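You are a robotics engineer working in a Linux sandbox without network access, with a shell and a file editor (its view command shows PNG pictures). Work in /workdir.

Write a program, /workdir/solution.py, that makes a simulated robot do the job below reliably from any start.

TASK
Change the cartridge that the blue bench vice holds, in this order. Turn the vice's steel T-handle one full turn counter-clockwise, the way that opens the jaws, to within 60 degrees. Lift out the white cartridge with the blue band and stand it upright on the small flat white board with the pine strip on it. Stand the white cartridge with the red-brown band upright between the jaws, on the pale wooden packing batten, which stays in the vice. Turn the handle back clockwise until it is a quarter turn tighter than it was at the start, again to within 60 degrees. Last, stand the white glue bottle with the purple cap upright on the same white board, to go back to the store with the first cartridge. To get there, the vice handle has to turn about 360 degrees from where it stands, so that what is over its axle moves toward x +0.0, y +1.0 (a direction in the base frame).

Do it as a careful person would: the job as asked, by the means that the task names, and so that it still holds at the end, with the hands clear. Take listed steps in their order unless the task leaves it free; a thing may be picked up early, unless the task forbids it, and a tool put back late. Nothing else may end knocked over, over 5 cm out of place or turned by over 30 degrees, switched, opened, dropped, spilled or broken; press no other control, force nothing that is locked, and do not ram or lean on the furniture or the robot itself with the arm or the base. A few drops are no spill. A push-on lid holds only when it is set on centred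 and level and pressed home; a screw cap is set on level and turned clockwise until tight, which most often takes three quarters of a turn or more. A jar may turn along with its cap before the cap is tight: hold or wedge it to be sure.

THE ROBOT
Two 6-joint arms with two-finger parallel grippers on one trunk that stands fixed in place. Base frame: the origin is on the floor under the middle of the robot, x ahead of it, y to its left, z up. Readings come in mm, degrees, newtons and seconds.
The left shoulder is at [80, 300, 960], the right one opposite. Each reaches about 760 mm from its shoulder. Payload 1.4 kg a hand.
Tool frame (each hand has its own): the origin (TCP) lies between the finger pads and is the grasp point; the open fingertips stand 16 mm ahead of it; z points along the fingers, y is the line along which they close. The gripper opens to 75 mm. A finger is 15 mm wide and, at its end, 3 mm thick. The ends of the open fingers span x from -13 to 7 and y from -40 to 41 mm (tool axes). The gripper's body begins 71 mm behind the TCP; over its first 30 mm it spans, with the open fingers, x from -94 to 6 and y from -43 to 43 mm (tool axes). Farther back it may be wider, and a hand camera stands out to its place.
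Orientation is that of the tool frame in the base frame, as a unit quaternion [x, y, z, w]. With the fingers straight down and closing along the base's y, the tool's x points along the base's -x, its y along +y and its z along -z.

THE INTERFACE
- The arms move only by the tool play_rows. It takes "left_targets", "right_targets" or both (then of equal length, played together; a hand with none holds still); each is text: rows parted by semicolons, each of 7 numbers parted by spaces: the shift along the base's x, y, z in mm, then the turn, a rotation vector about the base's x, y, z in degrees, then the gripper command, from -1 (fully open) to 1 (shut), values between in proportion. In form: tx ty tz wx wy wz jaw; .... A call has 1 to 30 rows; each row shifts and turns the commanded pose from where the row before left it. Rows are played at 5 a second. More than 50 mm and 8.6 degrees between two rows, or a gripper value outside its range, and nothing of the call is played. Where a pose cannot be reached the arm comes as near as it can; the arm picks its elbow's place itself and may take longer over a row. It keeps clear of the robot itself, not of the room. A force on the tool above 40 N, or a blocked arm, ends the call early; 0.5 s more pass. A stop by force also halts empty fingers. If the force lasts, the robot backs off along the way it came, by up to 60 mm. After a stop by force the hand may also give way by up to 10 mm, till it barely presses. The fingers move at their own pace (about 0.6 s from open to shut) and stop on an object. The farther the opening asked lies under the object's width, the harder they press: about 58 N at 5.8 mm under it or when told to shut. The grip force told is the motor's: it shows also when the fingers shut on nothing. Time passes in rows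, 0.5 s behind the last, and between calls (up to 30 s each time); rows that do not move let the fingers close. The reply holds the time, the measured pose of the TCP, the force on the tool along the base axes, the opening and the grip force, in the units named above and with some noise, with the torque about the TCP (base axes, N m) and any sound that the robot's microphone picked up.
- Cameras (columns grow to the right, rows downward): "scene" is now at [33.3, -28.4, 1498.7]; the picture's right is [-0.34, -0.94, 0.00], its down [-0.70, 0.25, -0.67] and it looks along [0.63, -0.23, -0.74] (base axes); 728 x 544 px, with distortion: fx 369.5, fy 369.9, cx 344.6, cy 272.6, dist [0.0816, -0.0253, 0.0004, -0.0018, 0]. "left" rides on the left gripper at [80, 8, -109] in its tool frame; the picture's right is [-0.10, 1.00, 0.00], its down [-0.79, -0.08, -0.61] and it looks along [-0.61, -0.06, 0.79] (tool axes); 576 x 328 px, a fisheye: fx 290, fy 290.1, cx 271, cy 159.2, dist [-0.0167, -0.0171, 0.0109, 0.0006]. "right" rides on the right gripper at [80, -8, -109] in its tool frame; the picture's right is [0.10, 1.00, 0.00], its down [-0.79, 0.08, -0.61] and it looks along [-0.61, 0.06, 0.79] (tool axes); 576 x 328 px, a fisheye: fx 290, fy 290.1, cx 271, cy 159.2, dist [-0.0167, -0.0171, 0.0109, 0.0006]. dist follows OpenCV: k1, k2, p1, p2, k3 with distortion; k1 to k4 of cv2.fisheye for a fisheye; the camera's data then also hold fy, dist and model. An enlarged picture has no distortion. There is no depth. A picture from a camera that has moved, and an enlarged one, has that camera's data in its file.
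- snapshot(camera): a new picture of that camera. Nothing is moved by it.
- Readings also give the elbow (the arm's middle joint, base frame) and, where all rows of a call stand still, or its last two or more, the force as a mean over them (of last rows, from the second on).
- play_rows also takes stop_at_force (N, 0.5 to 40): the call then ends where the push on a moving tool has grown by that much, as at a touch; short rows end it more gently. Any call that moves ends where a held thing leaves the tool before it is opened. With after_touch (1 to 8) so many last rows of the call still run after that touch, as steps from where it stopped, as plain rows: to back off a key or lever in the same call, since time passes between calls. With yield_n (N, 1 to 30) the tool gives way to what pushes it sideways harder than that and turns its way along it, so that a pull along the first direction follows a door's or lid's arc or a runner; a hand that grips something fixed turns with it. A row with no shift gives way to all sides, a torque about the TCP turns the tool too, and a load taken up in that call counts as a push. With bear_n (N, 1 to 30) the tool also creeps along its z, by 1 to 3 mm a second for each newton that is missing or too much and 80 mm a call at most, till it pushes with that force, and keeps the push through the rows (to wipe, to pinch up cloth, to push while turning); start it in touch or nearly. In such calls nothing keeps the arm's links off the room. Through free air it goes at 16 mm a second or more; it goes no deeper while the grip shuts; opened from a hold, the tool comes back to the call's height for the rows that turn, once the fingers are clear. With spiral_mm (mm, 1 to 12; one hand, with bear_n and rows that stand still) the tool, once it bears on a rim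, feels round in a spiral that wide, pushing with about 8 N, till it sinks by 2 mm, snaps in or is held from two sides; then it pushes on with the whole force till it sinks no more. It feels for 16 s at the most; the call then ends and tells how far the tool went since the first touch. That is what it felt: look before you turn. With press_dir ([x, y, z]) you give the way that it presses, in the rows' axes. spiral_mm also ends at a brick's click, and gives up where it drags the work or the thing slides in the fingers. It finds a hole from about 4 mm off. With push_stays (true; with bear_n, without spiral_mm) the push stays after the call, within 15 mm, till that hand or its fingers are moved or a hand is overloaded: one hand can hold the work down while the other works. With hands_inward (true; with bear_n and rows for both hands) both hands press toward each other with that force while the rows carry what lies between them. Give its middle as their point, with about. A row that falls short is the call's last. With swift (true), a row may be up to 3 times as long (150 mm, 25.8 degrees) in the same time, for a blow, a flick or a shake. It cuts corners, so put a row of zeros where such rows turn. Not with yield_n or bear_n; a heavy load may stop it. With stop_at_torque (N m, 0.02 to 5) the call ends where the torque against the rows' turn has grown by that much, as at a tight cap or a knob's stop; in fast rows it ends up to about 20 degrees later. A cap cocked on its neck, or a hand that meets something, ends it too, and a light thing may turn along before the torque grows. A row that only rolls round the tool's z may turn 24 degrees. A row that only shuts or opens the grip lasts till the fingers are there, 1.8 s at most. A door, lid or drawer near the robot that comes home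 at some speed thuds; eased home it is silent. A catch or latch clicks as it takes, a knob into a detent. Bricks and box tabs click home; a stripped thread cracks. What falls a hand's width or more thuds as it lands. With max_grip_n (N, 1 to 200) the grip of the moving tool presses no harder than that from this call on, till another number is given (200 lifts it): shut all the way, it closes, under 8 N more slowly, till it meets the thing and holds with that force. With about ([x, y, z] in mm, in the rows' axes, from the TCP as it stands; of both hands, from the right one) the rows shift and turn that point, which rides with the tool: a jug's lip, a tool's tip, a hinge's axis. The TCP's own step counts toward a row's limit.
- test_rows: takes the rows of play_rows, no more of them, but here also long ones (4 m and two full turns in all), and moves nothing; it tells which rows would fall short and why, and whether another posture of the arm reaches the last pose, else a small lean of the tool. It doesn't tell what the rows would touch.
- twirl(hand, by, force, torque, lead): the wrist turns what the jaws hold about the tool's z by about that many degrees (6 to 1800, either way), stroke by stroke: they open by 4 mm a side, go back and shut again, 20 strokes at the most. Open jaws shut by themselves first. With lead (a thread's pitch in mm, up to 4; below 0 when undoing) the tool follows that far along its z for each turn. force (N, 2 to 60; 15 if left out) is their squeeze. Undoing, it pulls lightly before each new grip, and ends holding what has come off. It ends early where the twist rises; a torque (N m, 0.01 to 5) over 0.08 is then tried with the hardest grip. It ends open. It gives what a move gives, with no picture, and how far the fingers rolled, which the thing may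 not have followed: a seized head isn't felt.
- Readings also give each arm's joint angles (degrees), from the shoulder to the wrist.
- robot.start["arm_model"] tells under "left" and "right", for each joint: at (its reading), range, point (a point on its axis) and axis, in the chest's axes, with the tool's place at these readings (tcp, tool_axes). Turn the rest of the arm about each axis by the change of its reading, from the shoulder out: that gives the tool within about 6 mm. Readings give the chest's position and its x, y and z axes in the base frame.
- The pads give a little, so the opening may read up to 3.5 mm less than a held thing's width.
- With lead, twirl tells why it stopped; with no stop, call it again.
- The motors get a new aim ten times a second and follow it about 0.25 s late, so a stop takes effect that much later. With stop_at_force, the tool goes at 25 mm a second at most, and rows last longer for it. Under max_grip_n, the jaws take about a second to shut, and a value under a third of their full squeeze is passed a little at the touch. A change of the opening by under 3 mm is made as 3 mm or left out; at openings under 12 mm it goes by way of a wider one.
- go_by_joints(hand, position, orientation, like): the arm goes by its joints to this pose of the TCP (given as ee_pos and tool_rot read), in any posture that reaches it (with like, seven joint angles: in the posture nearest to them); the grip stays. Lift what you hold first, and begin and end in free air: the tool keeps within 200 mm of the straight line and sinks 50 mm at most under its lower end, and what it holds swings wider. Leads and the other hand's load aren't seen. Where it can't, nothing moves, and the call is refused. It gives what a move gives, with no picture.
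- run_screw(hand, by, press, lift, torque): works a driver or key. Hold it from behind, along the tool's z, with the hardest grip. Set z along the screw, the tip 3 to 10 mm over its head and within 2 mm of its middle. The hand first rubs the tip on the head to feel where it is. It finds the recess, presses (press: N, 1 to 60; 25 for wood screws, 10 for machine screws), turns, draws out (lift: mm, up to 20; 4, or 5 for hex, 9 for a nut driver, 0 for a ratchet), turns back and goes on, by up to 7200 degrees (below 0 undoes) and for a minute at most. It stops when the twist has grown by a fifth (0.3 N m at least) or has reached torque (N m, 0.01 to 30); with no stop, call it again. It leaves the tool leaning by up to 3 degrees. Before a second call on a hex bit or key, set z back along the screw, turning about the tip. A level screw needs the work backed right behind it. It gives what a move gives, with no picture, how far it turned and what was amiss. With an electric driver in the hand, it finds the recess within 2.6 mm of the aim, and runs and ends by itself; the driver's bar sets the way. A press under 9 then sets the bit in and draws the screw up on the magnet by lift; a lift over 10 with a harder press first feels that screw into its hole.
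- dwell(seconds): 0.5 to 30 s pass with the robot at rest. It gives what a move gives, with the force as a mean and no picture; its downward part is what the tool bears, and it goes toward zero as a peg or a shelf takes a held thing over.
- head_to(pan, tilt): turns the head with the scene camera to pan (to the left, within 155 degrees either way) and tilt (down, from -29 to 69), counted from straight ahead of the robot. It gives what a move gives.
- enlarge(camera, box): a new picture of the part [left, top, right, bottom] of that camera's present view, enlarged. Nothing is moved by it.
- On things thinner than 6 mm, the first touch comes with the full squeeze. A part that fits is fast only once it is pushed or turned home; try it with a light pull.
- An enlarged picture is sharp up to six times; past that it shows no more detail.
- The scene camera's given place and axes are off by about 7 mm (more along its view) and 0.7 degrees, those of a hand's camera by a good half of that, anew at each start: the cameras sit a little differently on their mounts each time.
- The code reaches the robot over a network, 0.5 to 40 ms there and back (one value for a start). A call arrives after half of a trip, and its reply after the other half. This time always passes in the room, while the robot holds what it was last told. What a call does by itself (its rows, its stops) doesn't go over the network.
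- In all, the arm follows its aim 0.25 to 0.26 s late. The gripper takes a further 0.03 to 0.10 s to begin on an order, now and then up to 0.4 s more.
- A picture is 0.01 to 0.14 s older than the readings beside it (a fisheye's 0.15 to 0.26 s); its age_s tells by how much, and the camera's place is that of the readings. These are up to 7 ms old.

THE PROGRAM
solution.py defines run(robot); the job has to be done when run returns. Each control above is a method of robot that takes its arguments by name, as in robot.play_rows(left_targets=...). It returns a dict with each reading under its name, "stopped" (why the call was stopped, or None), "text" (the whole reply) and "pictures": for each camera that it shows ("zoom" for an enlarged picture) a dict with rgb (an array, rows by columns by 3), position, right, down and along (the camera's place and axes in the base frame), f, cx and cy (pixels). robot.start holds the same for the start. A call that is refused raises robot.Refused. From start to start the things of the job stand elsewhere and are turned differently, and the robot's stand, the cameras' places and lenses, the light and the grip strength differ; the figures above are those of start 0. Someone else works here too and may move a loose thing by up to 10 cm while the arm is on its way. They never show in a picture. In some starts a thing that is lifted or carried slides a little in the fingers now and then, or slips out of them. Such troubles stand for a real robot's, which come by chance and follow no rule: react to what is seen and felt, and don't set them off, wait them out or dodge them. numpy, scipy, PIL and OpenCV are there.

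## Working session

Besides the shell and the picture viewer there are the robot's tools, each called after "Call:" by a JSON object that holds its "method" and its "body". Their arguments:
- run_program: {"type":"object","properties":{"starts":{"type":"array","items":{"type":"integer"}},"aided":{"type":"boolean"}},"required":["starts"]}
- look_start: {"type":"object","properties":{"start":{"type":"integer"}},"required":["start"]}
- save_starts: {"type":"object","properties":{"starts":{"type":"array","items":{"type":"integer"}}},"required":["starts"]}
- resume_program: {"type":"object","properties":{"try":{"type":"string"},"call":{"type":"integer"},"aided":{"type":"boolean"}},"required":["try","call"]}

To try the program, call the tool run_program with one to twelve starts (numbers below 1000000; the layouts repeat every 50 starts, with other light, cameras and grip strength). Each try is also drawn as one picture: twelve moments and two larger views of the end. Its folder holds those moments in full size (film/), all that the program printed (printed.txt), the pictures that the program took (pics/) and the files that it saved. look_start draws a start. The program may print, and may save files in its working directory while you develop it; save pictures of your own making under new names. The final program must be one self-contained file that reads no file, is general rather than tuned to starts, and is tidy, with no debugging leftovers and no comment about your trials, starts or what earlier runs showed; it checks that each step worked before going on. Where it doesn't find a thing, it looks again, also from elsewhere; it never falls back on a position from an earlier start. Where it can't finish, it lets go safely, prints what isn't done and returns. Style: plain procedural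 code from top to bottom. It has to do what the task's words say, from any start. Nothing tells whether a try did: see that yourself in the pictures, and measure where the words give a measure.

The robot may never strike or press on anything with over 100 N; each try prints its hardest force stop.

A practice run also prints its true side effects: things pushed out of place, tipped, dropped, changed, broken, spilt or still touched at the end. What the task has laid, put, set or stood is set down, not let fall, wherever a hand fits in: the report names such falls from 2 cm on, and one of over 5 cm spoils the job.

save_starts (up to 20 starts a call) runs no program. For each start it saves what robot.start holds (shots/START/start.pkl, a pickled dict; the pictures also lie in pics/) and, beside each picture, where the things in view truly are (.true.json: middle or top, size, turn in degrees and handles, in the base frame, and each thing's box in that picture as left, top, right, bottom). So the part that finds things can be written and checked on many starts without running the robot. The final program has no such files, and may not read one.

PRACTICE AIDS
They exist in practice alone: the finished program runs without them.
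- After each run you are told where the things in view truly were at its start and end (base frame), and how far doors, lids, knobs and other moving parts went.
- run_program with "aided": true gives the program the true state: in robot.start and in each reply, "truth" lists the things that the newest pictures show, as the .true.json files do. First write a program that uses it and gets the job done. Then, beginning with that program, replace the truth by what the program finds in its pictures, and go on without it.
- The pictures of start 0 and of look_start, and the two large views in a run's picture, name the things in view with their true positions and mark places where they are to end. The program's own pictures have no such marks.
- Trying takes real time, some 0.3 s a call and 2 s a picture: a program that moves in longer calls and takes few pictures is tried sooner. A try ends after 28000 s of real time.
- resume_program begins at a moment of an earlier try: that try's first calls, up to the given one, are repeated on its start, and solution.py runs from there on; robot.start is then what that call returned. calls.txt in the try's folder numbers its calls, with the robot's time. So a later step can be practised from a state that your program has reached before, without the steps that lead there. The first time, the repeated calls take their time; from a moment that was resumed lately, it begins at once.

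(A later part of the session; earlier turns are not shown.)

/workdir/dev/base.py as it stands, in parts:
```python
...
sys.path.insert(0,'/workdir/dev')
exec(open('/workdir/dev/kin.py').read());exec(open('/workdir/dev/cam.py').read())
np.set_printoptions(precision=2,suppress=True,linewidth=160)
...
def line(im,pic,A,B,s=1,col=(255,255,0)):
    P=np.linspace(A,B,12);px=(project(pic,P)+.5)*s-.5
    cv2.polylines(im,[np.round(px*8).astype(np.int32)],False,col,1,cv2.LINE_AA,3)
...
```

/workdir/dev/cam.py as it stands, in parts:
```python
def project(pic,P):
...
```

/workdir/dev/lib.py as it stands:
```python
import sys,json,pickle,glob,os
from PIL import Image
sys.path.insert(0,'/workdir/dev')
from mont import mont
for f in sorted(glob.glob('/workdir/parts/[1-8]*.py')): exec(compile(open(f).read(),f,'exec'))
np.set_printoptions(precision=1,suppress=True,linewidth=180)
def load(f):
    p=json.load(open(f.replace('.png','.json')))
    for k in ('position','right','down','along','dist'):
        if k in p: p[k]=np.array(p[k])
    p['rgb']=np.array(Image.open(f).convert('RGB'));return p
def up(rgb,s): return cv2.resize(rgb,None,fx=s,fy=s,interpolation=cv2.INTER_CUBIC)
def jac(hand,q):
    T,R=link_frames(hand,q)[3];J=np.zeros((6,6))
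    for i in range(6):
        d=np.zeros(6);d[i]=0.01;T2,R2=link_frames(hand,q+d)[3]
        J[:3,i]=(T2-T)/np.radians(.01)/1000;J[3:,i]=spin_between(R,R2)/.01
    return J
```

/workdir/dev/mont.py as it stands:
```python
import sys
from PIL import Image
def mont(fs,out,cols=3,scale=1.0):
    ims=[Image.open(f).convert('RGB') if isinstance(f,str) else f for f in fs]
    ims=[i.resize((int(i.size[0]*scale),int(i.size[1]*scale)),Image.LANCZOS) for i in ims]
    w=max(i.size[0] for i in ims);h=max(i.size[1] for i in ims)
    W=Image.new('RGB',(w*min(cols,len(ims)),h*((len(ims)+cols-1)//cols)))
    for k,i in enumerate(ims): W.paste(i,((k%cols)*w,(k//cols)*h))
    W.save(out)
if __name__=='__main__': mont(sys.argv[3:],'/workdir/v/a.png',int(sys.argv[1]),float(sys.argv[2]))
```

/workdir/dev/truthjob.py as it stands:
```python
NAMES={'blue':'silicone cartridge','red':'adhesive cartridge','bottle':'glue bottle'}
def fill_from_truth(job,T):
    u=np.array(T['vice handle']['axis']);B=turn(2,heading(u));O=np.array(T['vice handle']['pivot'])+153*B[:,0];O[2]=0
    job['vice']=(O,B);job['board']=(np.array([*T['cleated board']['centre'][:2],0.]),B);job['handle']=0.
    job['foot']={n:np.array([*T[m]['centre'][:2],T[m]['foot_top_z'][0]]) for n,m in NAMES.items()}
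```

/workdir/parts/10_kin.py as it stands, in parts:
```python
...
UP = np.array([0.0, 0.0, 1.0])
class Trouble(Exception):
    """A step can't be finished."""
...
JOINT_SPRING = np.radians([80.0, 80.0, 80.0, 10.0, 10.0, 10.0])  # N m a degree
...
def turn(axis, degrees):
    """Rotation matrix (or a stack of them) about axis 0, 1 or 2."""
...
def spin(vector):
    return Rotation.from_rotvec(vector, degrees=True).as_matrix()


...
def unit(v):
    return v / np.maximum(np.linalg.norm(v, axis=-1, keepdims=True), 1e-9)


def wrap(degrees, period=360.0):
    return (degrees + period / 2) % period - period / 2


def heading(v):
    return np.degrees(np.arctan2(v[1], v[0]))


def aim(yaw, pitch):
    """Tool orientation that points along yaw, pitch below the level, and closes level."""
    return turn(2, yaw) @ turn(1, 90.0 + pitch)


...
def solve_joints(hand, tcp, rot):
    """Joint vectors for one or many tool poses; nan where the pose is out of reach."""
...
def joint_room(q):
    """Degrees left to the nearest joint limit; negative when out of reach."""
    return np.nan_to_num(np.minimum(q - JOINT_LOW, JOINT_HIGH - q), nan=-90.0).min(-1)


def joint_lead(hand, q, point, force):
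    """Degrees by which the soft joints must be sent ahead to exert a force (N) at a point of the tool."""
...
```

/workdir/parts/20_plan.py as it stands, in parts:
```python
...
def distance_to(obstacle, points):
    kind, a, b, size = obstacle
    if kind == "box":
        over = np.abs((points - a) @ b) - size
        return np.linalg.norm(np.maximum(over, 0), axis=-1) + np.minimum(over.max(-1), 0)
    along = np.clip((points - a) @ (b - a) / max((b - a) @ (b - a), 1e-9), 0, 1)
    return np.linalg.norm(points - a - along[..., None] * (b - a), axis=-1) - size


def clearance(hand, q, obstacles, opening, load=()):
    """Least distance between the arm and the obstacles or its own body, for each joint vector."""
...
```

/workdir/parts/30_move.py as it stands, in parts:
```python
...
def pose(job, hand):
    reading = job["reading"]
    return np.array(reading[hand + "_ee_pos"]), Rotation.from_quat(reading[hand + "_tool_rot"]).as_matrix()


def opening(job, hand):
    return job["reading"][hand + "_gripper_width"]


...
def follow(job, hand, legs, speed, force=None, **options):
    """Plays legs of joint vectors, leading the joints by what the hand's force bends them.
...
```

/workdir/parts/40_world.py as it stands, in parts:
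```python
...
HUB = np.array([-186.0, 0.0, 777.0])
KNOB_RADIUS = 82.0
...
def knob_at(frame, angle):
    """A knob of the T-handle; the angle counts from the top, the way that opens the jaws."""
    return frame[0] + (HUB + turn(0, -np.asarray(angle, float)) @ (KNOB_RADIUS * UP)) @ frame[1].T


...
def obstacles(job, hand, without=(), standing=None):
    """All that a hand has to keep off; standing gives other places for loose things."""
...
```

View /workdir/v/a.png

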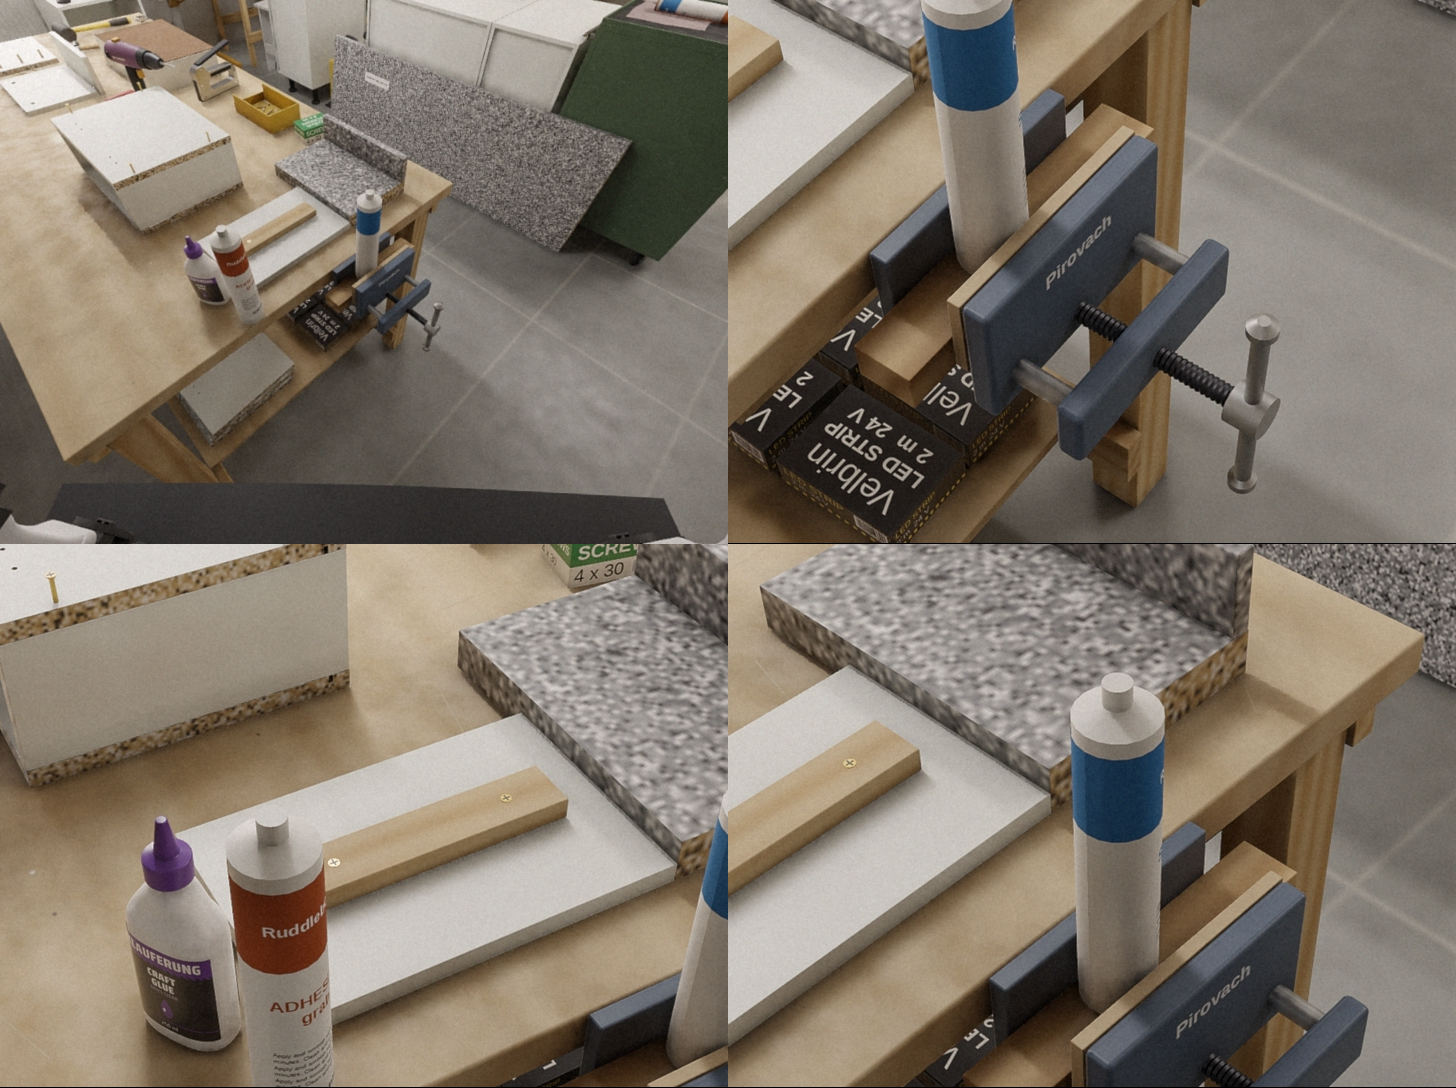

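```bash
cd /workdir/runs/008_start4/pics; ls *zoom.png; python3 /workdir/dev/mont.py 3 0.8 119_zoom.png 152_zoom.png $(ls *zoom.png | tail -1) ../../008_start0/pics/$(cd ../../008_start0/pics; ls *zoom.png | sed -n 4p) ../../008_start0/pics/$(cd ../../008_start0/pics; ls *zoom.png | sed -n 6p) ../../008_start0/pics/$(cd ../../008_start0/pics; ls *zoom.png | sed -n 8p); cp /workdir/v/a.png /workdir/v/b.png; ls *left.png | tail -8; python3 /workdir/dev/mont.py 3 1 101_left.png 104_left.png 106_left.png 135_right.png 138_right.png 150_right.png $(ls *left.png | tail -7 | head -3)
```

```text
010_zoom.png
012_zoom.png
096_zoom.png
119_zoom.png
130_zoom.png
152_zoom.png
237_zoom.png
256_zoom.png
126_left.png
240_left.png
243_left.png
245_left.png
248_left.png
254_left.png
260_left.png
262_left.png
```

View /workdir/v/b.png

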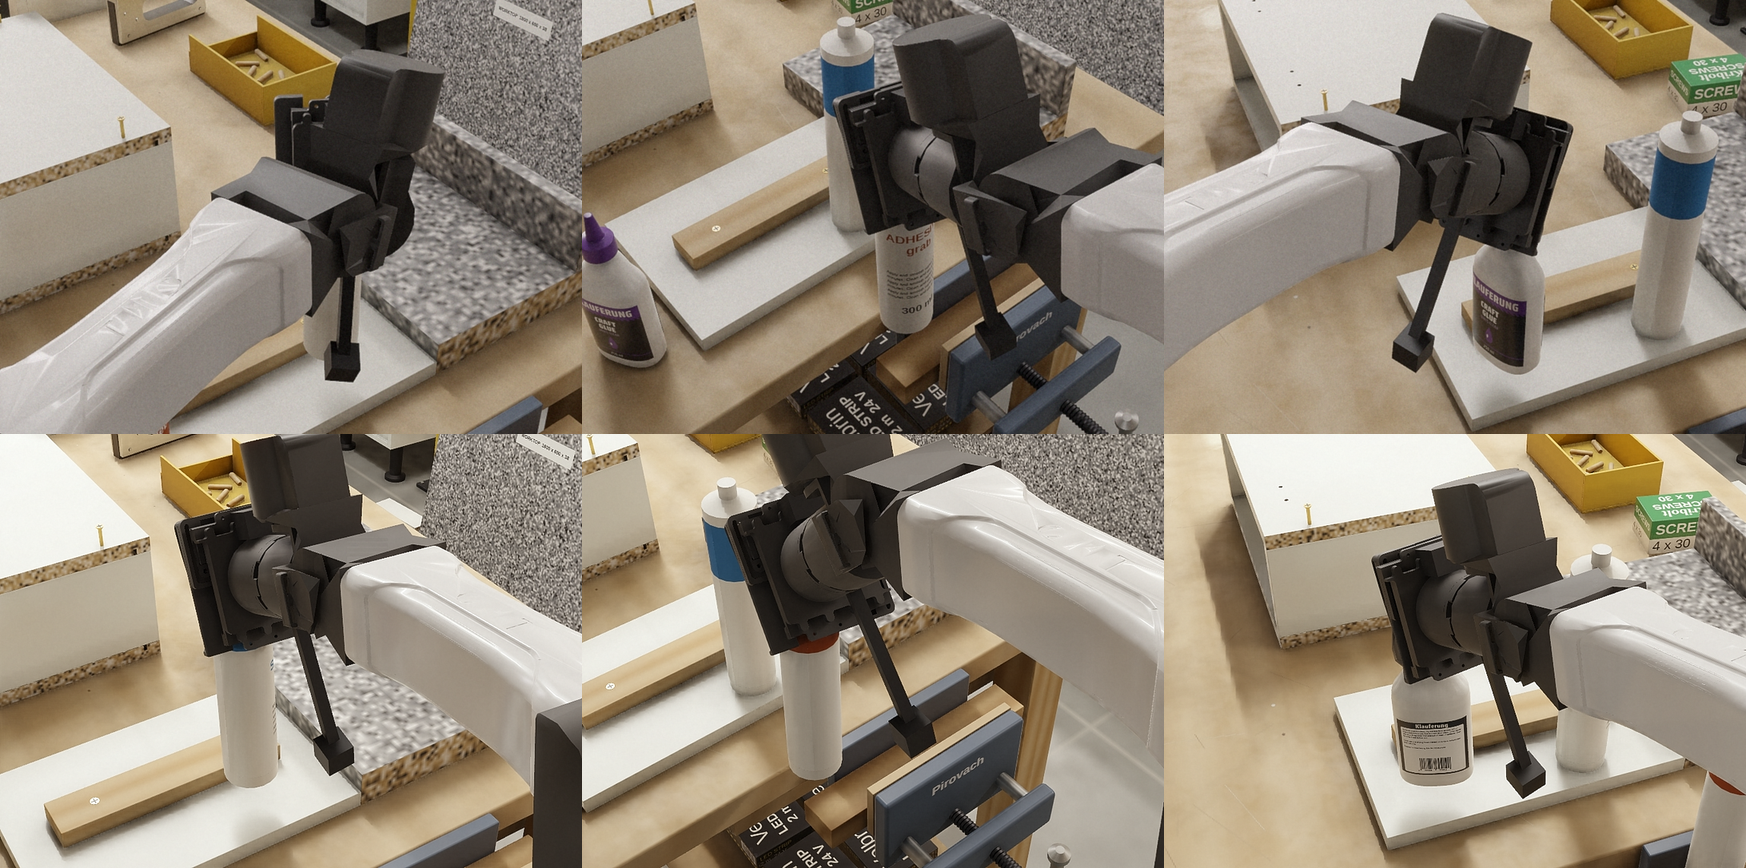

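View /workdir/v/a.png

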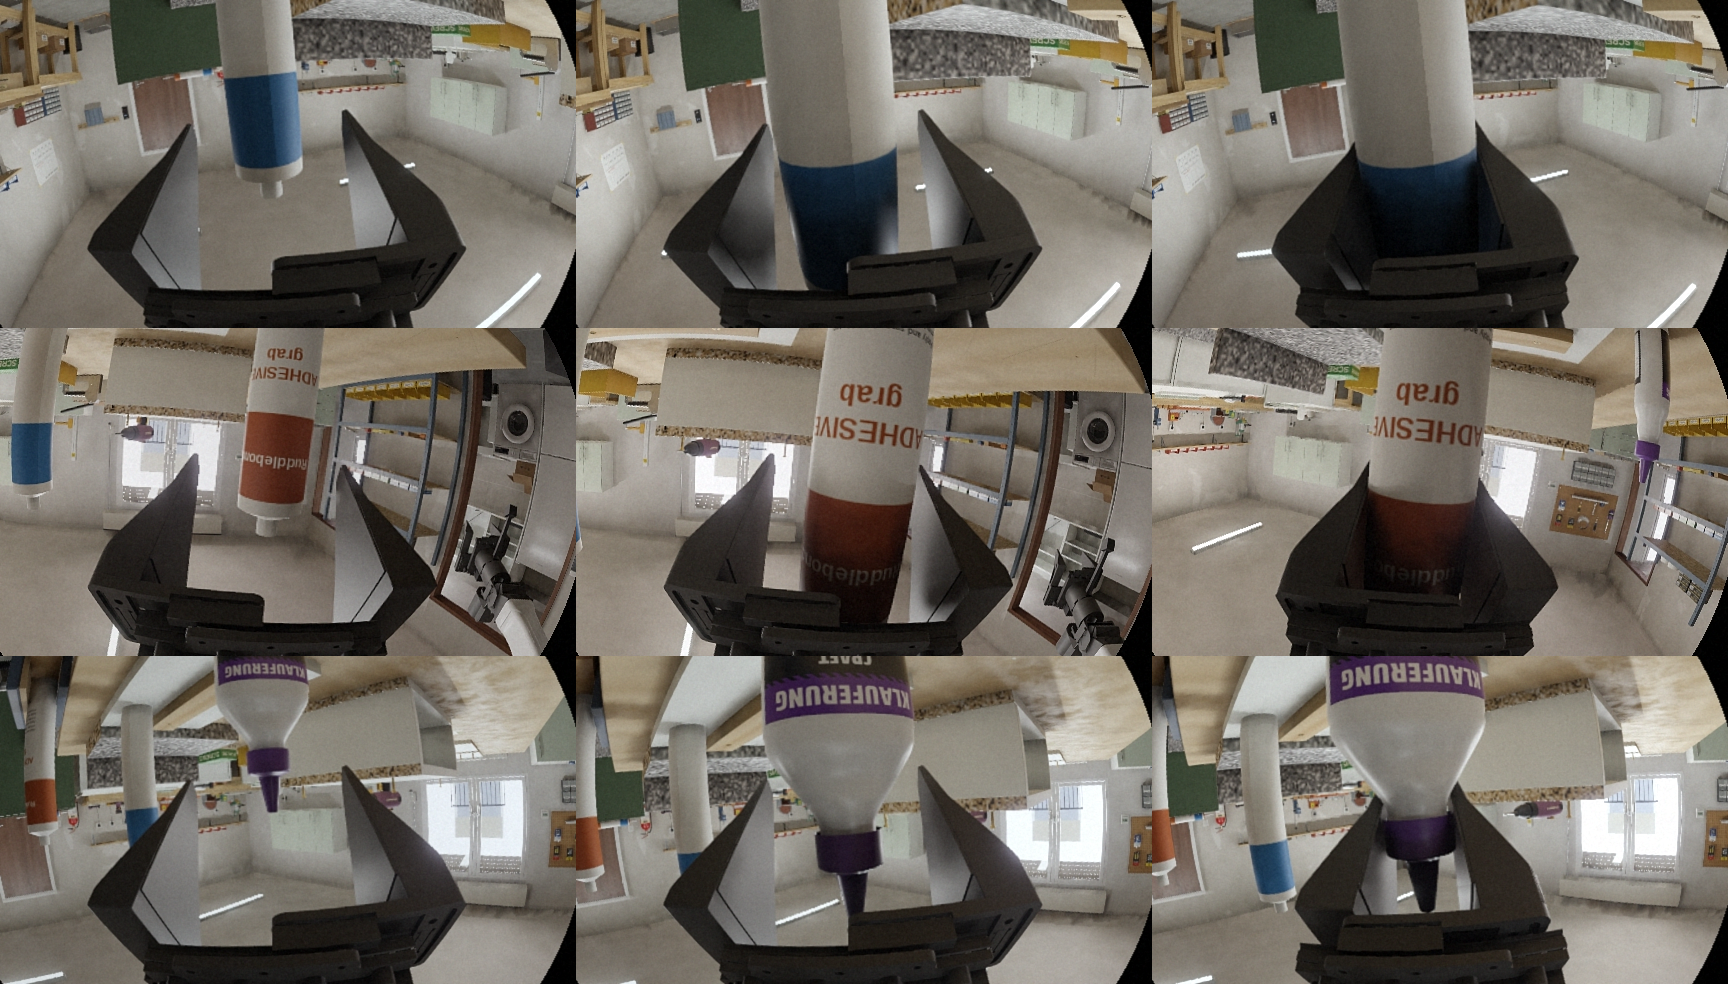

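```bash
cd /workdir; cat dev/t6.py; python3 - <<'E'
import sys; sys.path.insert(0,'dev')
from lib import *
exec(open('dev/truthjob.py').read())
for s in range(30):
    T={}
    for f in glob.glob(f'shots/{s}/pics/*.true.json'):
        d=json.load(open(f))
        for x in (d if isinstance(d,list) else d.get('things',d)): T[x['name']]=x
    job={}
    try: fill_from_truth(job,T)
    except KeyError as e: print(s,'missing',e); continue
    O,B=job['vice']
    print(s,O[:2],round(heading(B[:,0])),'board',((job['board'][0]-O)@B)[:2],T['cleated board'].get('turn'),*[(n,((f-O)@B)[:2]) for n,f in job['foot'].items()],T['glue bottle'].get('turn'))
print(T['glue bottle'],T['cleated board'],T['vice handle'])
E
```

```text
from lib import *
import time
exec(open('dev/truthjob.py').read())
for s in range(30):
    T={}
    for c in ['scene','right','left']:
        for t in json.load(open(f'shots/{s}/pics/000_{c}.true.json'))['things']: T[t['name']]=t
    job={};fill_from_truth(job,T);t0=time.time();out=f'{s:2d}'
    for name,goals in (('blue',[board_feet(job['board'],v) for v in (-105,-50,50,105)]),('red',[slot_feet(job['vice'],sd) for sd in (1,-1)]),('bottle',[board_feet(job['board'],v) for v in (-100,-50,0,50,100)])):
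        o=grip_options(job,name,goals)[0];h=o['hand']
        legs=carry_route(job,h,name,o['pitch'],np.r_[lift_feet(job['foot'][name])[-1],o['take'][0]],np.r_[o['feet'][-1],o['put'][0]],obstacles(job,h,(name,)))
        v=(o['feet'][-1]-job['board' if name!='red' else 'vice'][0])@job['vice'][1][:,1]
        out+=f" | {name} {o['merit']:3.0f} {h[0]} p{o['pitch']:2.0f} y{o['take'][0]:4.0f},{o['put'][0]:4.0f} v{v:4.0f} n{len(legs) if legs else None}"
        job['foot'][name]=o['feet'][0]
    print(out,'%.1f'%(time.time()-t0))
0 [ 461. -460.] 0 board [209. 157.] None ('blue', array([ 1., 20.])) ('red', array([137., 413.])) ('bottle', array([ 70., 386.])) None
1 [ 411. -460.] 0 board [209. 134.] None ('blue', array([ 1., 20.])) ('red', array([ 98., 454.])) ('bottle', array([ 71., 341.])) None
2 [ 686.2 -105.8] 45 board [209.7 161.9] None ('blue', array([ 0.4, 20.5])) ('red', array([ 76.1, 487.9])) ('bottle', array([171.6, 379.7])) None
3 [651.2 -69.8] 45 board [209.  117.4] None ('blue', array([ 0.4, 20.5])) ('red', array([ 89.5, 437.7])) ('bottle', array([177.2, 335.9])) None
4 [616.2 -34.8] 45 board [209. 116.] None ('blue', array([ 0.4, 20.5])) ('red', array([ 65.5, 286.4])) ('bottle', array([154.6, 316.1])) None
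5 [ 461. -460.] 0 board [209. 138.] None ('blue', array([ 1., 20.])) ('red', array([ 97., 467.])) ('bottle', array([193., 367.])) None
6 [ 511. -210.] 0 board [209. 179.] None ('blue', array([ 1., 20.])) ('red', array([ 91., 460.])) ('bottle', array([ 65., 335.])) None
7 [ 361. -560.] 0 board [185.  60.] None ('blue', array([ 1., 20.])) ('red', array([ 98., 339.])) ('bottle', array([189., 274.])) None
8 [ 411. -510.] 0 board [163.  60.] None ('blue', array([ 1., 20.])) ('red', array([121., 434.])) ('bottle', array([143., 343.])) None
9 [ 411. -510.] 0 board [209. 178.] None ('blue', array([ 1., 20.])) ('red', array([ 81., 454.])) ('bottle', array([ 74., 377.])) None
10 [ 461. -510.] 0 board [209. 180.] None ('blue', array([ 1., 20.])) ('red', array([ 66., 454.])) ('bottle', array([165., 469.])) None
11 [616.2 -34.8] 45 board [170.9  60.8] None ('blue', array([ 0.4, 20.5])) ('red', array([ 79.6, 409.4])) ('bottle', array([ 83.2, 278.6])) None
12 [ 461. -510.] 0 board [209. 165.] None ('blue', array([ 1., 20.])) ('red', array([ 69., 455.])) ('bottle', array([182., 375.])) None
13 [686.2 -34.8] 45 board [209.7 143.5] None ('blue', array([ 0.4, 20.5])) ('red', array([109.3, 402.3])) ('bottle', array([223.9, 400.9])) None
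14 [ 361. -510.] 0 board [209. 105.] None ('blue', array([ 1., 20.])) ('red', array([126., 390.])) ('bottle', array([110., 314.])) None
15 [ 686.2 -105.8] 45 board [170.1  60.1] None ('blue', array([ 0.4, 20.5])) ('red', array([ 98.7, 413. ])) ('bottle', array([180.8, 314. ])) None
16 [686.2 -34.8] 45 board [209. 164.] None ('blue', array([ 0.4, 20.5])) ('red', array([116.4, 410.8])) ('bottle', array([214.7, 435.6])) None
17 [ 511. -210.] 0 board [209.  75.] None ('blue', array([ 1., 20.])) ('red', array([ 92., 419.])) ('bottle', array([196., 333.])) None
18 [ 461. -460.] 0 board [209. 135.] None ('blue', array([ 1., 20.])) ('red', array([104., 423.])) ('bottle', array([242., 353.])) None
19 [686.2 -34.8] 45 board [171.6  60.1] None ('blue', array([ 0.4, 20.5])) ('red', array([122.8, 398.8])) ('bottle', array([ 58.4, 275.1])) None
20 [ 361. -510.] 0 board [209. 109.] None ('blue', array([ 1., 20.])) ('red', array([124., 456.])) ('bottle', array([238., 369.])) None
21 [ 686.2 -105.8] 45 board [209.7  85.6] None ('blue', array([ 0.4, 20.5])) ('red', array([104.4, 483.7])) ('bottle', array([ 78.2, 313.2])) None
22 [ 361. -510.] 0 board [209.  98.] None ('blue', array([ 1., 20.])) ('red', array([120., 351.])) ('bottle', array([ 67., 240.])) None
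23 [ 686.2 -105.8] 45 board [165.9  60.1] None ('blue', array([ 0.4, 20.5])) ('red', array([ 81.1, 412.2])) ('bottle', array([ 84.6, 323.9])) None
24 [ 361. -510.] 0 board [209. 124.] None ('blue', array([ 1., 20.])) ('red', array([117., 452.])) ('bottle', array([106., 360.])) None
25 [651.2 -69.8] 45 board [209. 140.] None ('blue', array([ 0.4, 20.5])) ('red', array([ 70.4, 422.8])) ('bottle', array([ 65.5, 258.1])) None
26 [ 461. -510.] 0 board [209. 144.] None ('blue', array([ 1., 20.])) ('red', array([ 90., 455.])) ('bottle', array([ 90., 376.])) None
27 [ 511. -210.] 0 board [209. 183.] None ('blue', array([ 1., 20.])) ('red', array([ 96., 474.])) ('bottle', array([178., 456.])) None
28 [ 411. -510.] 0 board [209. 183.] None ('blue', array([ 1., 20.])) ('red', array([132., 459.])) ('bottle', array([162., 387.])) None
29 [ 411. -510.] 0 board [168.  60.] None ('blue', array([ 1., 20.])) ('red', array([ 93., 480.])) ('bottle', array([ 76., 284.])) None
{'name': 'glue bottle', 'centre': [487.0, -226.0, 947.0], 'size': [66.0, 42.0, 175.0], 'yaw': -83.0, 'tilt': 0, 'foot_top_z': [860.0, 1035.0], 'box': [-46, 223, -33, 252]} {'name': 'cleated board', 'centre': [579.0, -450.0, 868.0], 'size': [300.0, 200.0, 17.0], 'yaw': 90.0, 'tilt': 0, 'foot_top_z': [860.0, 877.0], 'box': [-42, 245, -14, 292]} {'name': 'vice handle', 'centre': [251.0, -510.0, 777.0], 'handles': [[225.0, -510.0, 825.0]], 'moves': 'turns', 'axis': [1.0, 0.0, 0.0], 'pivot': [258.0, -510.0, 777.0], 'now': 720.0, 'shut_open': [0.0, 4900.0]}
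```

```bash
cd /workdir; python3 - <<'E'
import re
p='parts/20_plan.py';s=open(p).read()
s=s.replace("""    along = np.clip((points - a) @ (b - a) / max((b - a) @ (b - a), 1e-9), 0, 1)
    return np.linalg.norm(points - a - along[..., None] * (b - a), axis=-1) - size
""","""    along = np.clip(np.sum((points - a) * (b - a), -1) / np.sum((b - a) ** 2, -1), 0, 1)
    return np.linalg.norm(points - a - along[..., None] * (b - a), axis=-1) - size
""")
open(p,'w').write(s)
E
cat > parts/70_handle.py <<'E'

# ---------------------------------------------------------------- the handle
# The fingers pinch one knob from both sides of the bar's plane, so that it turns in them like a crank pin.

KNOB_PINCH = np.array([-7.0, 0.0, -9.0])
KNOB_OPENING, KNOB_BACK_OFF = 50.0, 65.0
ANGLE_STEP, MOST_CRANK_FORCE = 5.0, 30.0


def crank_joints(hand, frame, angles, rot, back_off=0.0):
    return solve_joints(hand, knob_at(frame, angles) - rot @ (KNOB_PINCH + back_off * UP), rot)


def stroke_room(job, hand, rot, angles):
    """Least room that the hand has on a stroke from each of the knob angles to each later one."""
    vice = job["vice"]
    hub, screw = vice[0] + vice[1] @ HUB, vice[1][:, 0]
    blockers = obstacles(job, hand, ("handle",)) + [("rod", hub - 4 * screw, hub + 4 * screw, 17.0),
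                                                    ("rod", hub, hub + 100 * screw, 8.0),
                                                    ("rod", hub, knob_at(vice, angles + 180)[:, None], 10.0)]
    q, away = crank_joints(hand, vice, angles, rot), crank_joints(hand, vice, angles, rot, KNOB_BACK_OFF)
    turning = np.minimum(clearance(hand, q, blockers, 22.0), 2.5 * joint_room(q))
    leaving = np.min([clearance(hand, q, blockers, KNOB_OPENING) + 4, clearance(hand, away, blockers, KNOB_OPENING),
                      4 * joint_room(away)], 0)
    later = np.triu(np.ones((len(angles), len(angles)), bool))
    return np.minimum(np.minimum.accumulate(np.where(later, turning, np.inf), 1), np.minimum.outer(leaving, leaving))


def plan_stroke(job, remaining):
    """Hand, orientation, start and end angle of the first of the roomiest strokes that make up the remaining turn."""
    sign, half_turn = np.sign(remaining), int(180 / ANGLE_STEP)
    count = max(int(round(abs(remaining) / ANGLE_STEP)), 1)
    first = sign * (sign * job["handle"] % ANGLE_STEP - 160)
    angles = first + sign * np.arange(0, 320, ANGLE_STEP)
    phase = int(round(sign * (job["handle"] - first) / ANGLE_STEP))
    along = job["vice"][1]
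    stances = [(hand, spin(tilt * along[:, 1]) @ aim(heading(along[:, 0]) + facing, 90.0 + lean),
                0.4 * abs(lean) + 2 * abs(tilt))
               for hand in SIDE for facing in (-90, 90) for lean in range(-60, 61, 15) for tilt in (0, -15, 15)]
    stances = [stance for stance in stances if joint_room(crank_joints(stance[0], job["vice"], angles, stance[1])).max() > 4]
    rooms = np.array([stroke_room(job, hand, rot, angles) for hand, rot, _ in stances]).reshape(-1, len(angles), len(angles))
    costs = np.where(rooms > 6, 60 + 0.6 * np.maximum(28 - rooms, 0) ** 2, np.inf)
    costs += np.array([awkward for _, _, awkward in stances]).reshape(-1, 1, 1)
    cheapest = costs.min(0, initial=np.inf)
    to_go, best = np.zeros(count + 1), None
    for done in range(count - 1, -1, -1):
        to_go[done], best = min((cheapest[a, b] + to_go[done + b - a], (a, b))
                                for a in range((phase + done) % half_turn, len(angles) - 1, half_turn)
                                for b in range(a + 1, min(len(angles), a + count - done + 1)))
    if np.isinf(to_go[0]):
        raise Trouble("no hand can follow the handle round")
    hand, rot, _ = stances[costs[:, best[0], best[1]].argmin()]
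    return hand, rot, angles[best[0]], angles[best[1]]


def crank(job, hand, start, end):
    """Carries the pinched knob round from one angle to another; returns the angle that it got to."""
    sign = np.sign(end - start)
    tcp, rot = pose(job, hand)
    frame = (job["vice"][0] + tcp + rot @ KNOB_PINCH - knob_at(job["vice"], start), job["vice"][1])
    job["push"][hand] = (KNOB_PINCH, np.zeros(3))
    sent, now, force, enough, stalls = start, start, 0.8 * job["crank force"], [], 0
    while sign * (end - now) > 4 and stalls < 2:
        goal = now + sign * min(24.0 if enough else 12.0, abs(end - now))
        tangent = unit(knob_at(frame, goal + sign) - knob_at(frame, goal - sign))
        leg = crank_joints(hand, frame, np.linspace(sent, goal, 8), rot)
        if follow(job, hand, [leg], (14.0, 3.0), force * tangent) or opening(job, hand) < 8:
            job["push"][hand] = (KNOB_PINCH, np.zeros(3))
            break
        tcp, held = pose(job, hand)
        arm = (tcp + held @ KNOB_PINCH - frame[0]) @ frame[1] - HUB
        reached = goal + wrap(np.degrees(np.arctan2(arm[1], arm[2])) - goal)
        most = min(np.median(enough) + 8, MOST_CRANK_FORCE) if enough else MOST_CRANK_FORCE
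        if sign * (reached - now) > 8:
            enough.append(force)
        stalls = stalls + 1 if sign * (reached - now) < 3 and force >= most else 0
        lead = joint_lead(hand, leg[-1], KNOB_PINCH, tangent)
        mm_per_newton = 1000 * np.radians(lead) @ (lead * JOINT_SPRING)
        force = np.clip(force + 0.8 * sign * np.radians(goal - reached) * KNOB_RADIUS / mm_per_newton, 0, most)
        sent, now = goal, reached
        print('   crank',round(goal),round(reached,1),'f',round(force,1),'r',round(np.hypot(arm[1],arm[2]),1),'u',round(arm[0],1)) #DEBUG
    else:
        follow(job, hand, [crank_joints(hand, frame, np.linspace(sent, now, 8), rot)], (14.0, 3.0), np.zeros(3))
    job["crank force"] = np.median(enough) if enough else job["crank force"]
    return now
E
cat > dev/t7.py <<'E'
from lib import *
import time
exec(open('dev/truthjob.py').read())
def truth(s):
    T={}
    for c in ['scene','right','left']:
        for t in json.load(open(f'shots/{s}/pics/000_{c}.true.json'))['things']: T[t['name']]=t
    return T
seen=set()
for s in range(30):
    job={};fill_from_truth(job,truth(s));key=tuple(job['vice'][0].round())
    if key in seen: continue
    seen.add(key);t0=time.time();out=f'{s:2d} {job["vice"][0][:2]}'
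    for target in (360,-90):
        while abs(target-job['handle'])>10:
            h,rot,a,b=plan_stroke(job,target-job['handle']);job['handle']+=b-a
            ang=np.arange(min(a,b),max(a,b)+1,5.);room=stroke_room(job,h,rot,ang)[0,-1]
            z=rot[:,2]@job['vice'][1];x=rot[:,0]@job['vice'][1]
            out+=f"\n    {h[0]} f{np.sign(x[1]):+.0f} lean{np.degrees(np.arcsin(-z[1])):4.0f} tilt{np.degrees(np.arcsin(z[0])):4.0f} {a:.0f}..{b:.0f} room {room:.0f}"
    print(out,'%.1f'%(time.time()-t0))
E
python3 dev/t7.py
```

```text
 0 [ 461. -460.]
    r f+1 lean   0 tilt   0 0..90 room 24
    r f+1 lean   0 tilt   0 -90..90 room 24
    r f+1 lean   0 tilt   0 -90..0 room 24
    r f+1 lean   0 tilt   0 0..-90 room 24
    r f+1 lean   0 tilt   0 90..-90 room 24
    r f+1 lean   0 tilt   0 90..-90 room 24 6.0
 1 [ 411. -460.]
    r f+1 lean   0 tilt   0 0..45 room 24
    r f+1 lean -30 tilt  -0 -135..35 room 21
    r f+1 lean -30 tilt  13 -145..0 room 30
    r f+1 lean -30 tilt  13 0..-140 room 30
    r f+1 lean -30 tilt  -0 40..-135 room 21
    r f+1 lean   0 tilt   0 45..-90 room 24 6.2
 2 [ 686.2 -105.8]
    r f+1 lean  15 tilt   0 0..85 room 27
    r f+1 lean  15 tilt  14 -95..100 room 32
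    r f+1 lean  30 tilt   0 -80..0 room 26
    r f+1 lean  30 tilt   0 0..-85 room 23
    r f+1 lean  30 tilt   0 95..-80 room 24
    r f+1 lean  15 tilt  14 100..-90 room 32 5.0
 3 [651.2 -69.8]
    r f+1 lean  30 tilt   0 0..90 room 27
    r f+1 lean  15 tilt   0 -90..95 room 23
    r f+1 lean  15 tilt   0 -85..0 room 26
    r f+1 lean  15 tilt   0 0..-85 room 26
    r f+1 lean  15 tilt   0 95..-90 room 23
    r f+1 lean  15 tilt   0 90..-90 room 23 6.1
 4 [616.2 -34.8]
    r f+1 lean   0 tilt   0 0..90 room 24
    r f+1 lean   0 tilt   0 -90..90 room 24
    r f+1 lean   0 tilt   0 -90..0 room 24
    r f+1 lean   0 tilt   0 0..-90 room 24
    r f+1 lean   0 tilt   0 90..-90 room 24
    r f+1 lean   0 tilt   0 90..-90 room 24 6.9
 6 [ 511. -210.]
    r f-1 lean  -0 tilt   0 0..90 room 24
    r f-1 lean  -0 tilt   0 -90..90 room 24
    r f-1 lean  -0 tilt   0 -90..0 room 24
    r f-1 lean  -0 tilt   0 0..-90 room 24
    r f-1 lean  -0 tilt   0 90..-90 room 24
    r f-1 lean  -0 tilt   0 90..-90 room 24 8.1
 7 [ 361. -560.]
    r f+1 lean   0 tilt   0 0..70 room 27
    r f+1 lean   0 tilt   0 -110..70 room 21
    r f+1 lean   0 tilt   0 -110..0 room 21
    r f+1 lean   0 tilt   0 0..-110 room 21
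    r f+1 lean   0 tilt   0 70..-110 room 21
    r f+1 lean   0 tilt   0 70..-90 room 24 4.1
 8 [ 411. -510.]
    r f+1 lean   0 tilt   0 0..45 room 27
    r f+1 lean -30 tilt  -0 -135..60 room 21
    r f+1 lean -15 tilt  -0 -120..0 room 21
    r f+1 lean -15 tilt  -0 0..-120 room 21
    r f+1 lean -30 tilt  -0 60..-135 room 21
    r f+1 lean   0 tilt   0 45..-90 room 24 5.4
10 [ 461. -510.]
    r f+1 lean   0 tilt   0 0..90 room 24
    r f+1 lean   0 tilt   0 -90..90 room 24
    r f+1 lean   0 tilt   0 -90..0 room 24
    r f+1 lean   0 tilt   0 0..-90 room 24
    r f+1 lean   0 tilt   0 90..-90 room 24
    r f+1 lean   0 tilt   0 90..-90 room 24 5.5
13 [686.2 -34.8]
    r f+1 lean  30 tilt   0 0..85 room 27
    r f+1 lean  15 tilt  14 -95..100 room 32
    r f+1 lean  30 tilt   0 -80..0 room 26
    r f+1 lean  30 tilt   0 0..-85 room 23
    r f+1 lean  30 tilt   0 95..-80 room 24
    r f+1 lean  15 tilt  14 100..-90 room 32 5.6
14 [ 361. -510.]
    r f+1 lean   0 tilt   0 0..25 room 28
    r f+1 lean -30 tilt  13 -155..30 room 14
    r f+1 lean -30 tilt  13 -150..0 room 20
    r f+1 lean -30 tilt  13 0..-150 room 20
    r f+1 lean -30 tilt  13 30..-155 room 14
    r f+1 lean   0 tilt   0 25..-90 room 24 4.7
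```

```bash
cd /workdir; cat > dev/t8.py <<'E'
from lib import *
exec(open('dev/cam.py').read())
L=pickle.load(open('runs/008_start4/log.pkl','rb'))
# bottle profile from the zoom in which it stands
p=load('runs/008_start4/pics/237_zoom.png')
T={}
for i,(c,k,r,t) in enumerate(L):
    T.update({x['name']:x for x in r.get('truth',[])})
    if t=='bottle stands' and c=='enlarge': break
b=T['glue bottle'];print(b)
foot=np.array([*b['centre'][:2],860.])
im=up(p['rgb'],2)
side=unit(np.cross(foot-p['position'],UP))
for z in range(0,181,10):
    a=project(p,[foot+z*UP-40*side,foot+z*UP+40*side])*2
    cv2.line(im,tuple(a[0].astype(int)),tuple(a[1].astype(int)),(0,255,0),1);cv2.putText(im,str(z),tuple(a[1].astype(int)),0,.4,(255,0,0))
c=project(p,foot+90*UP)*2
A=im[int(c[1])-330:int(c[1])+330,int(c[0])-220:int(c[0])+220]
h=load('runs/008_start4/pics/240_left.png');im=up(h['rgb'],4)
side=unit(np.cross(foot-h['position'],UP))
for z in range(70,181,10):
    a=project(h,[foot+z*UP-40*side,foot+z*UP+40*side])*4
    cv2.line(im,tuple(a[0].astype(int)),tuple(a[1].astype(int)),(0,255,0),1);cv2.putText(im,str(z),tuple(a[1].astype(int)),0,.4,(255,0,0))
mont([Image.fromarray(A),Image.fromarray(im[:700,750:1400])],'v/a.png',2)
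E
python3 dev/t8.py
```

```text
{'name': 'glue bottle', 'centre': [502.0, 298.0, 947.0], 'size': [66.0, 42.0, 175.0], 'yaw': -105.0, 'tilt': 0, 'foot_top_z': [860.0, 1035.0]}
```

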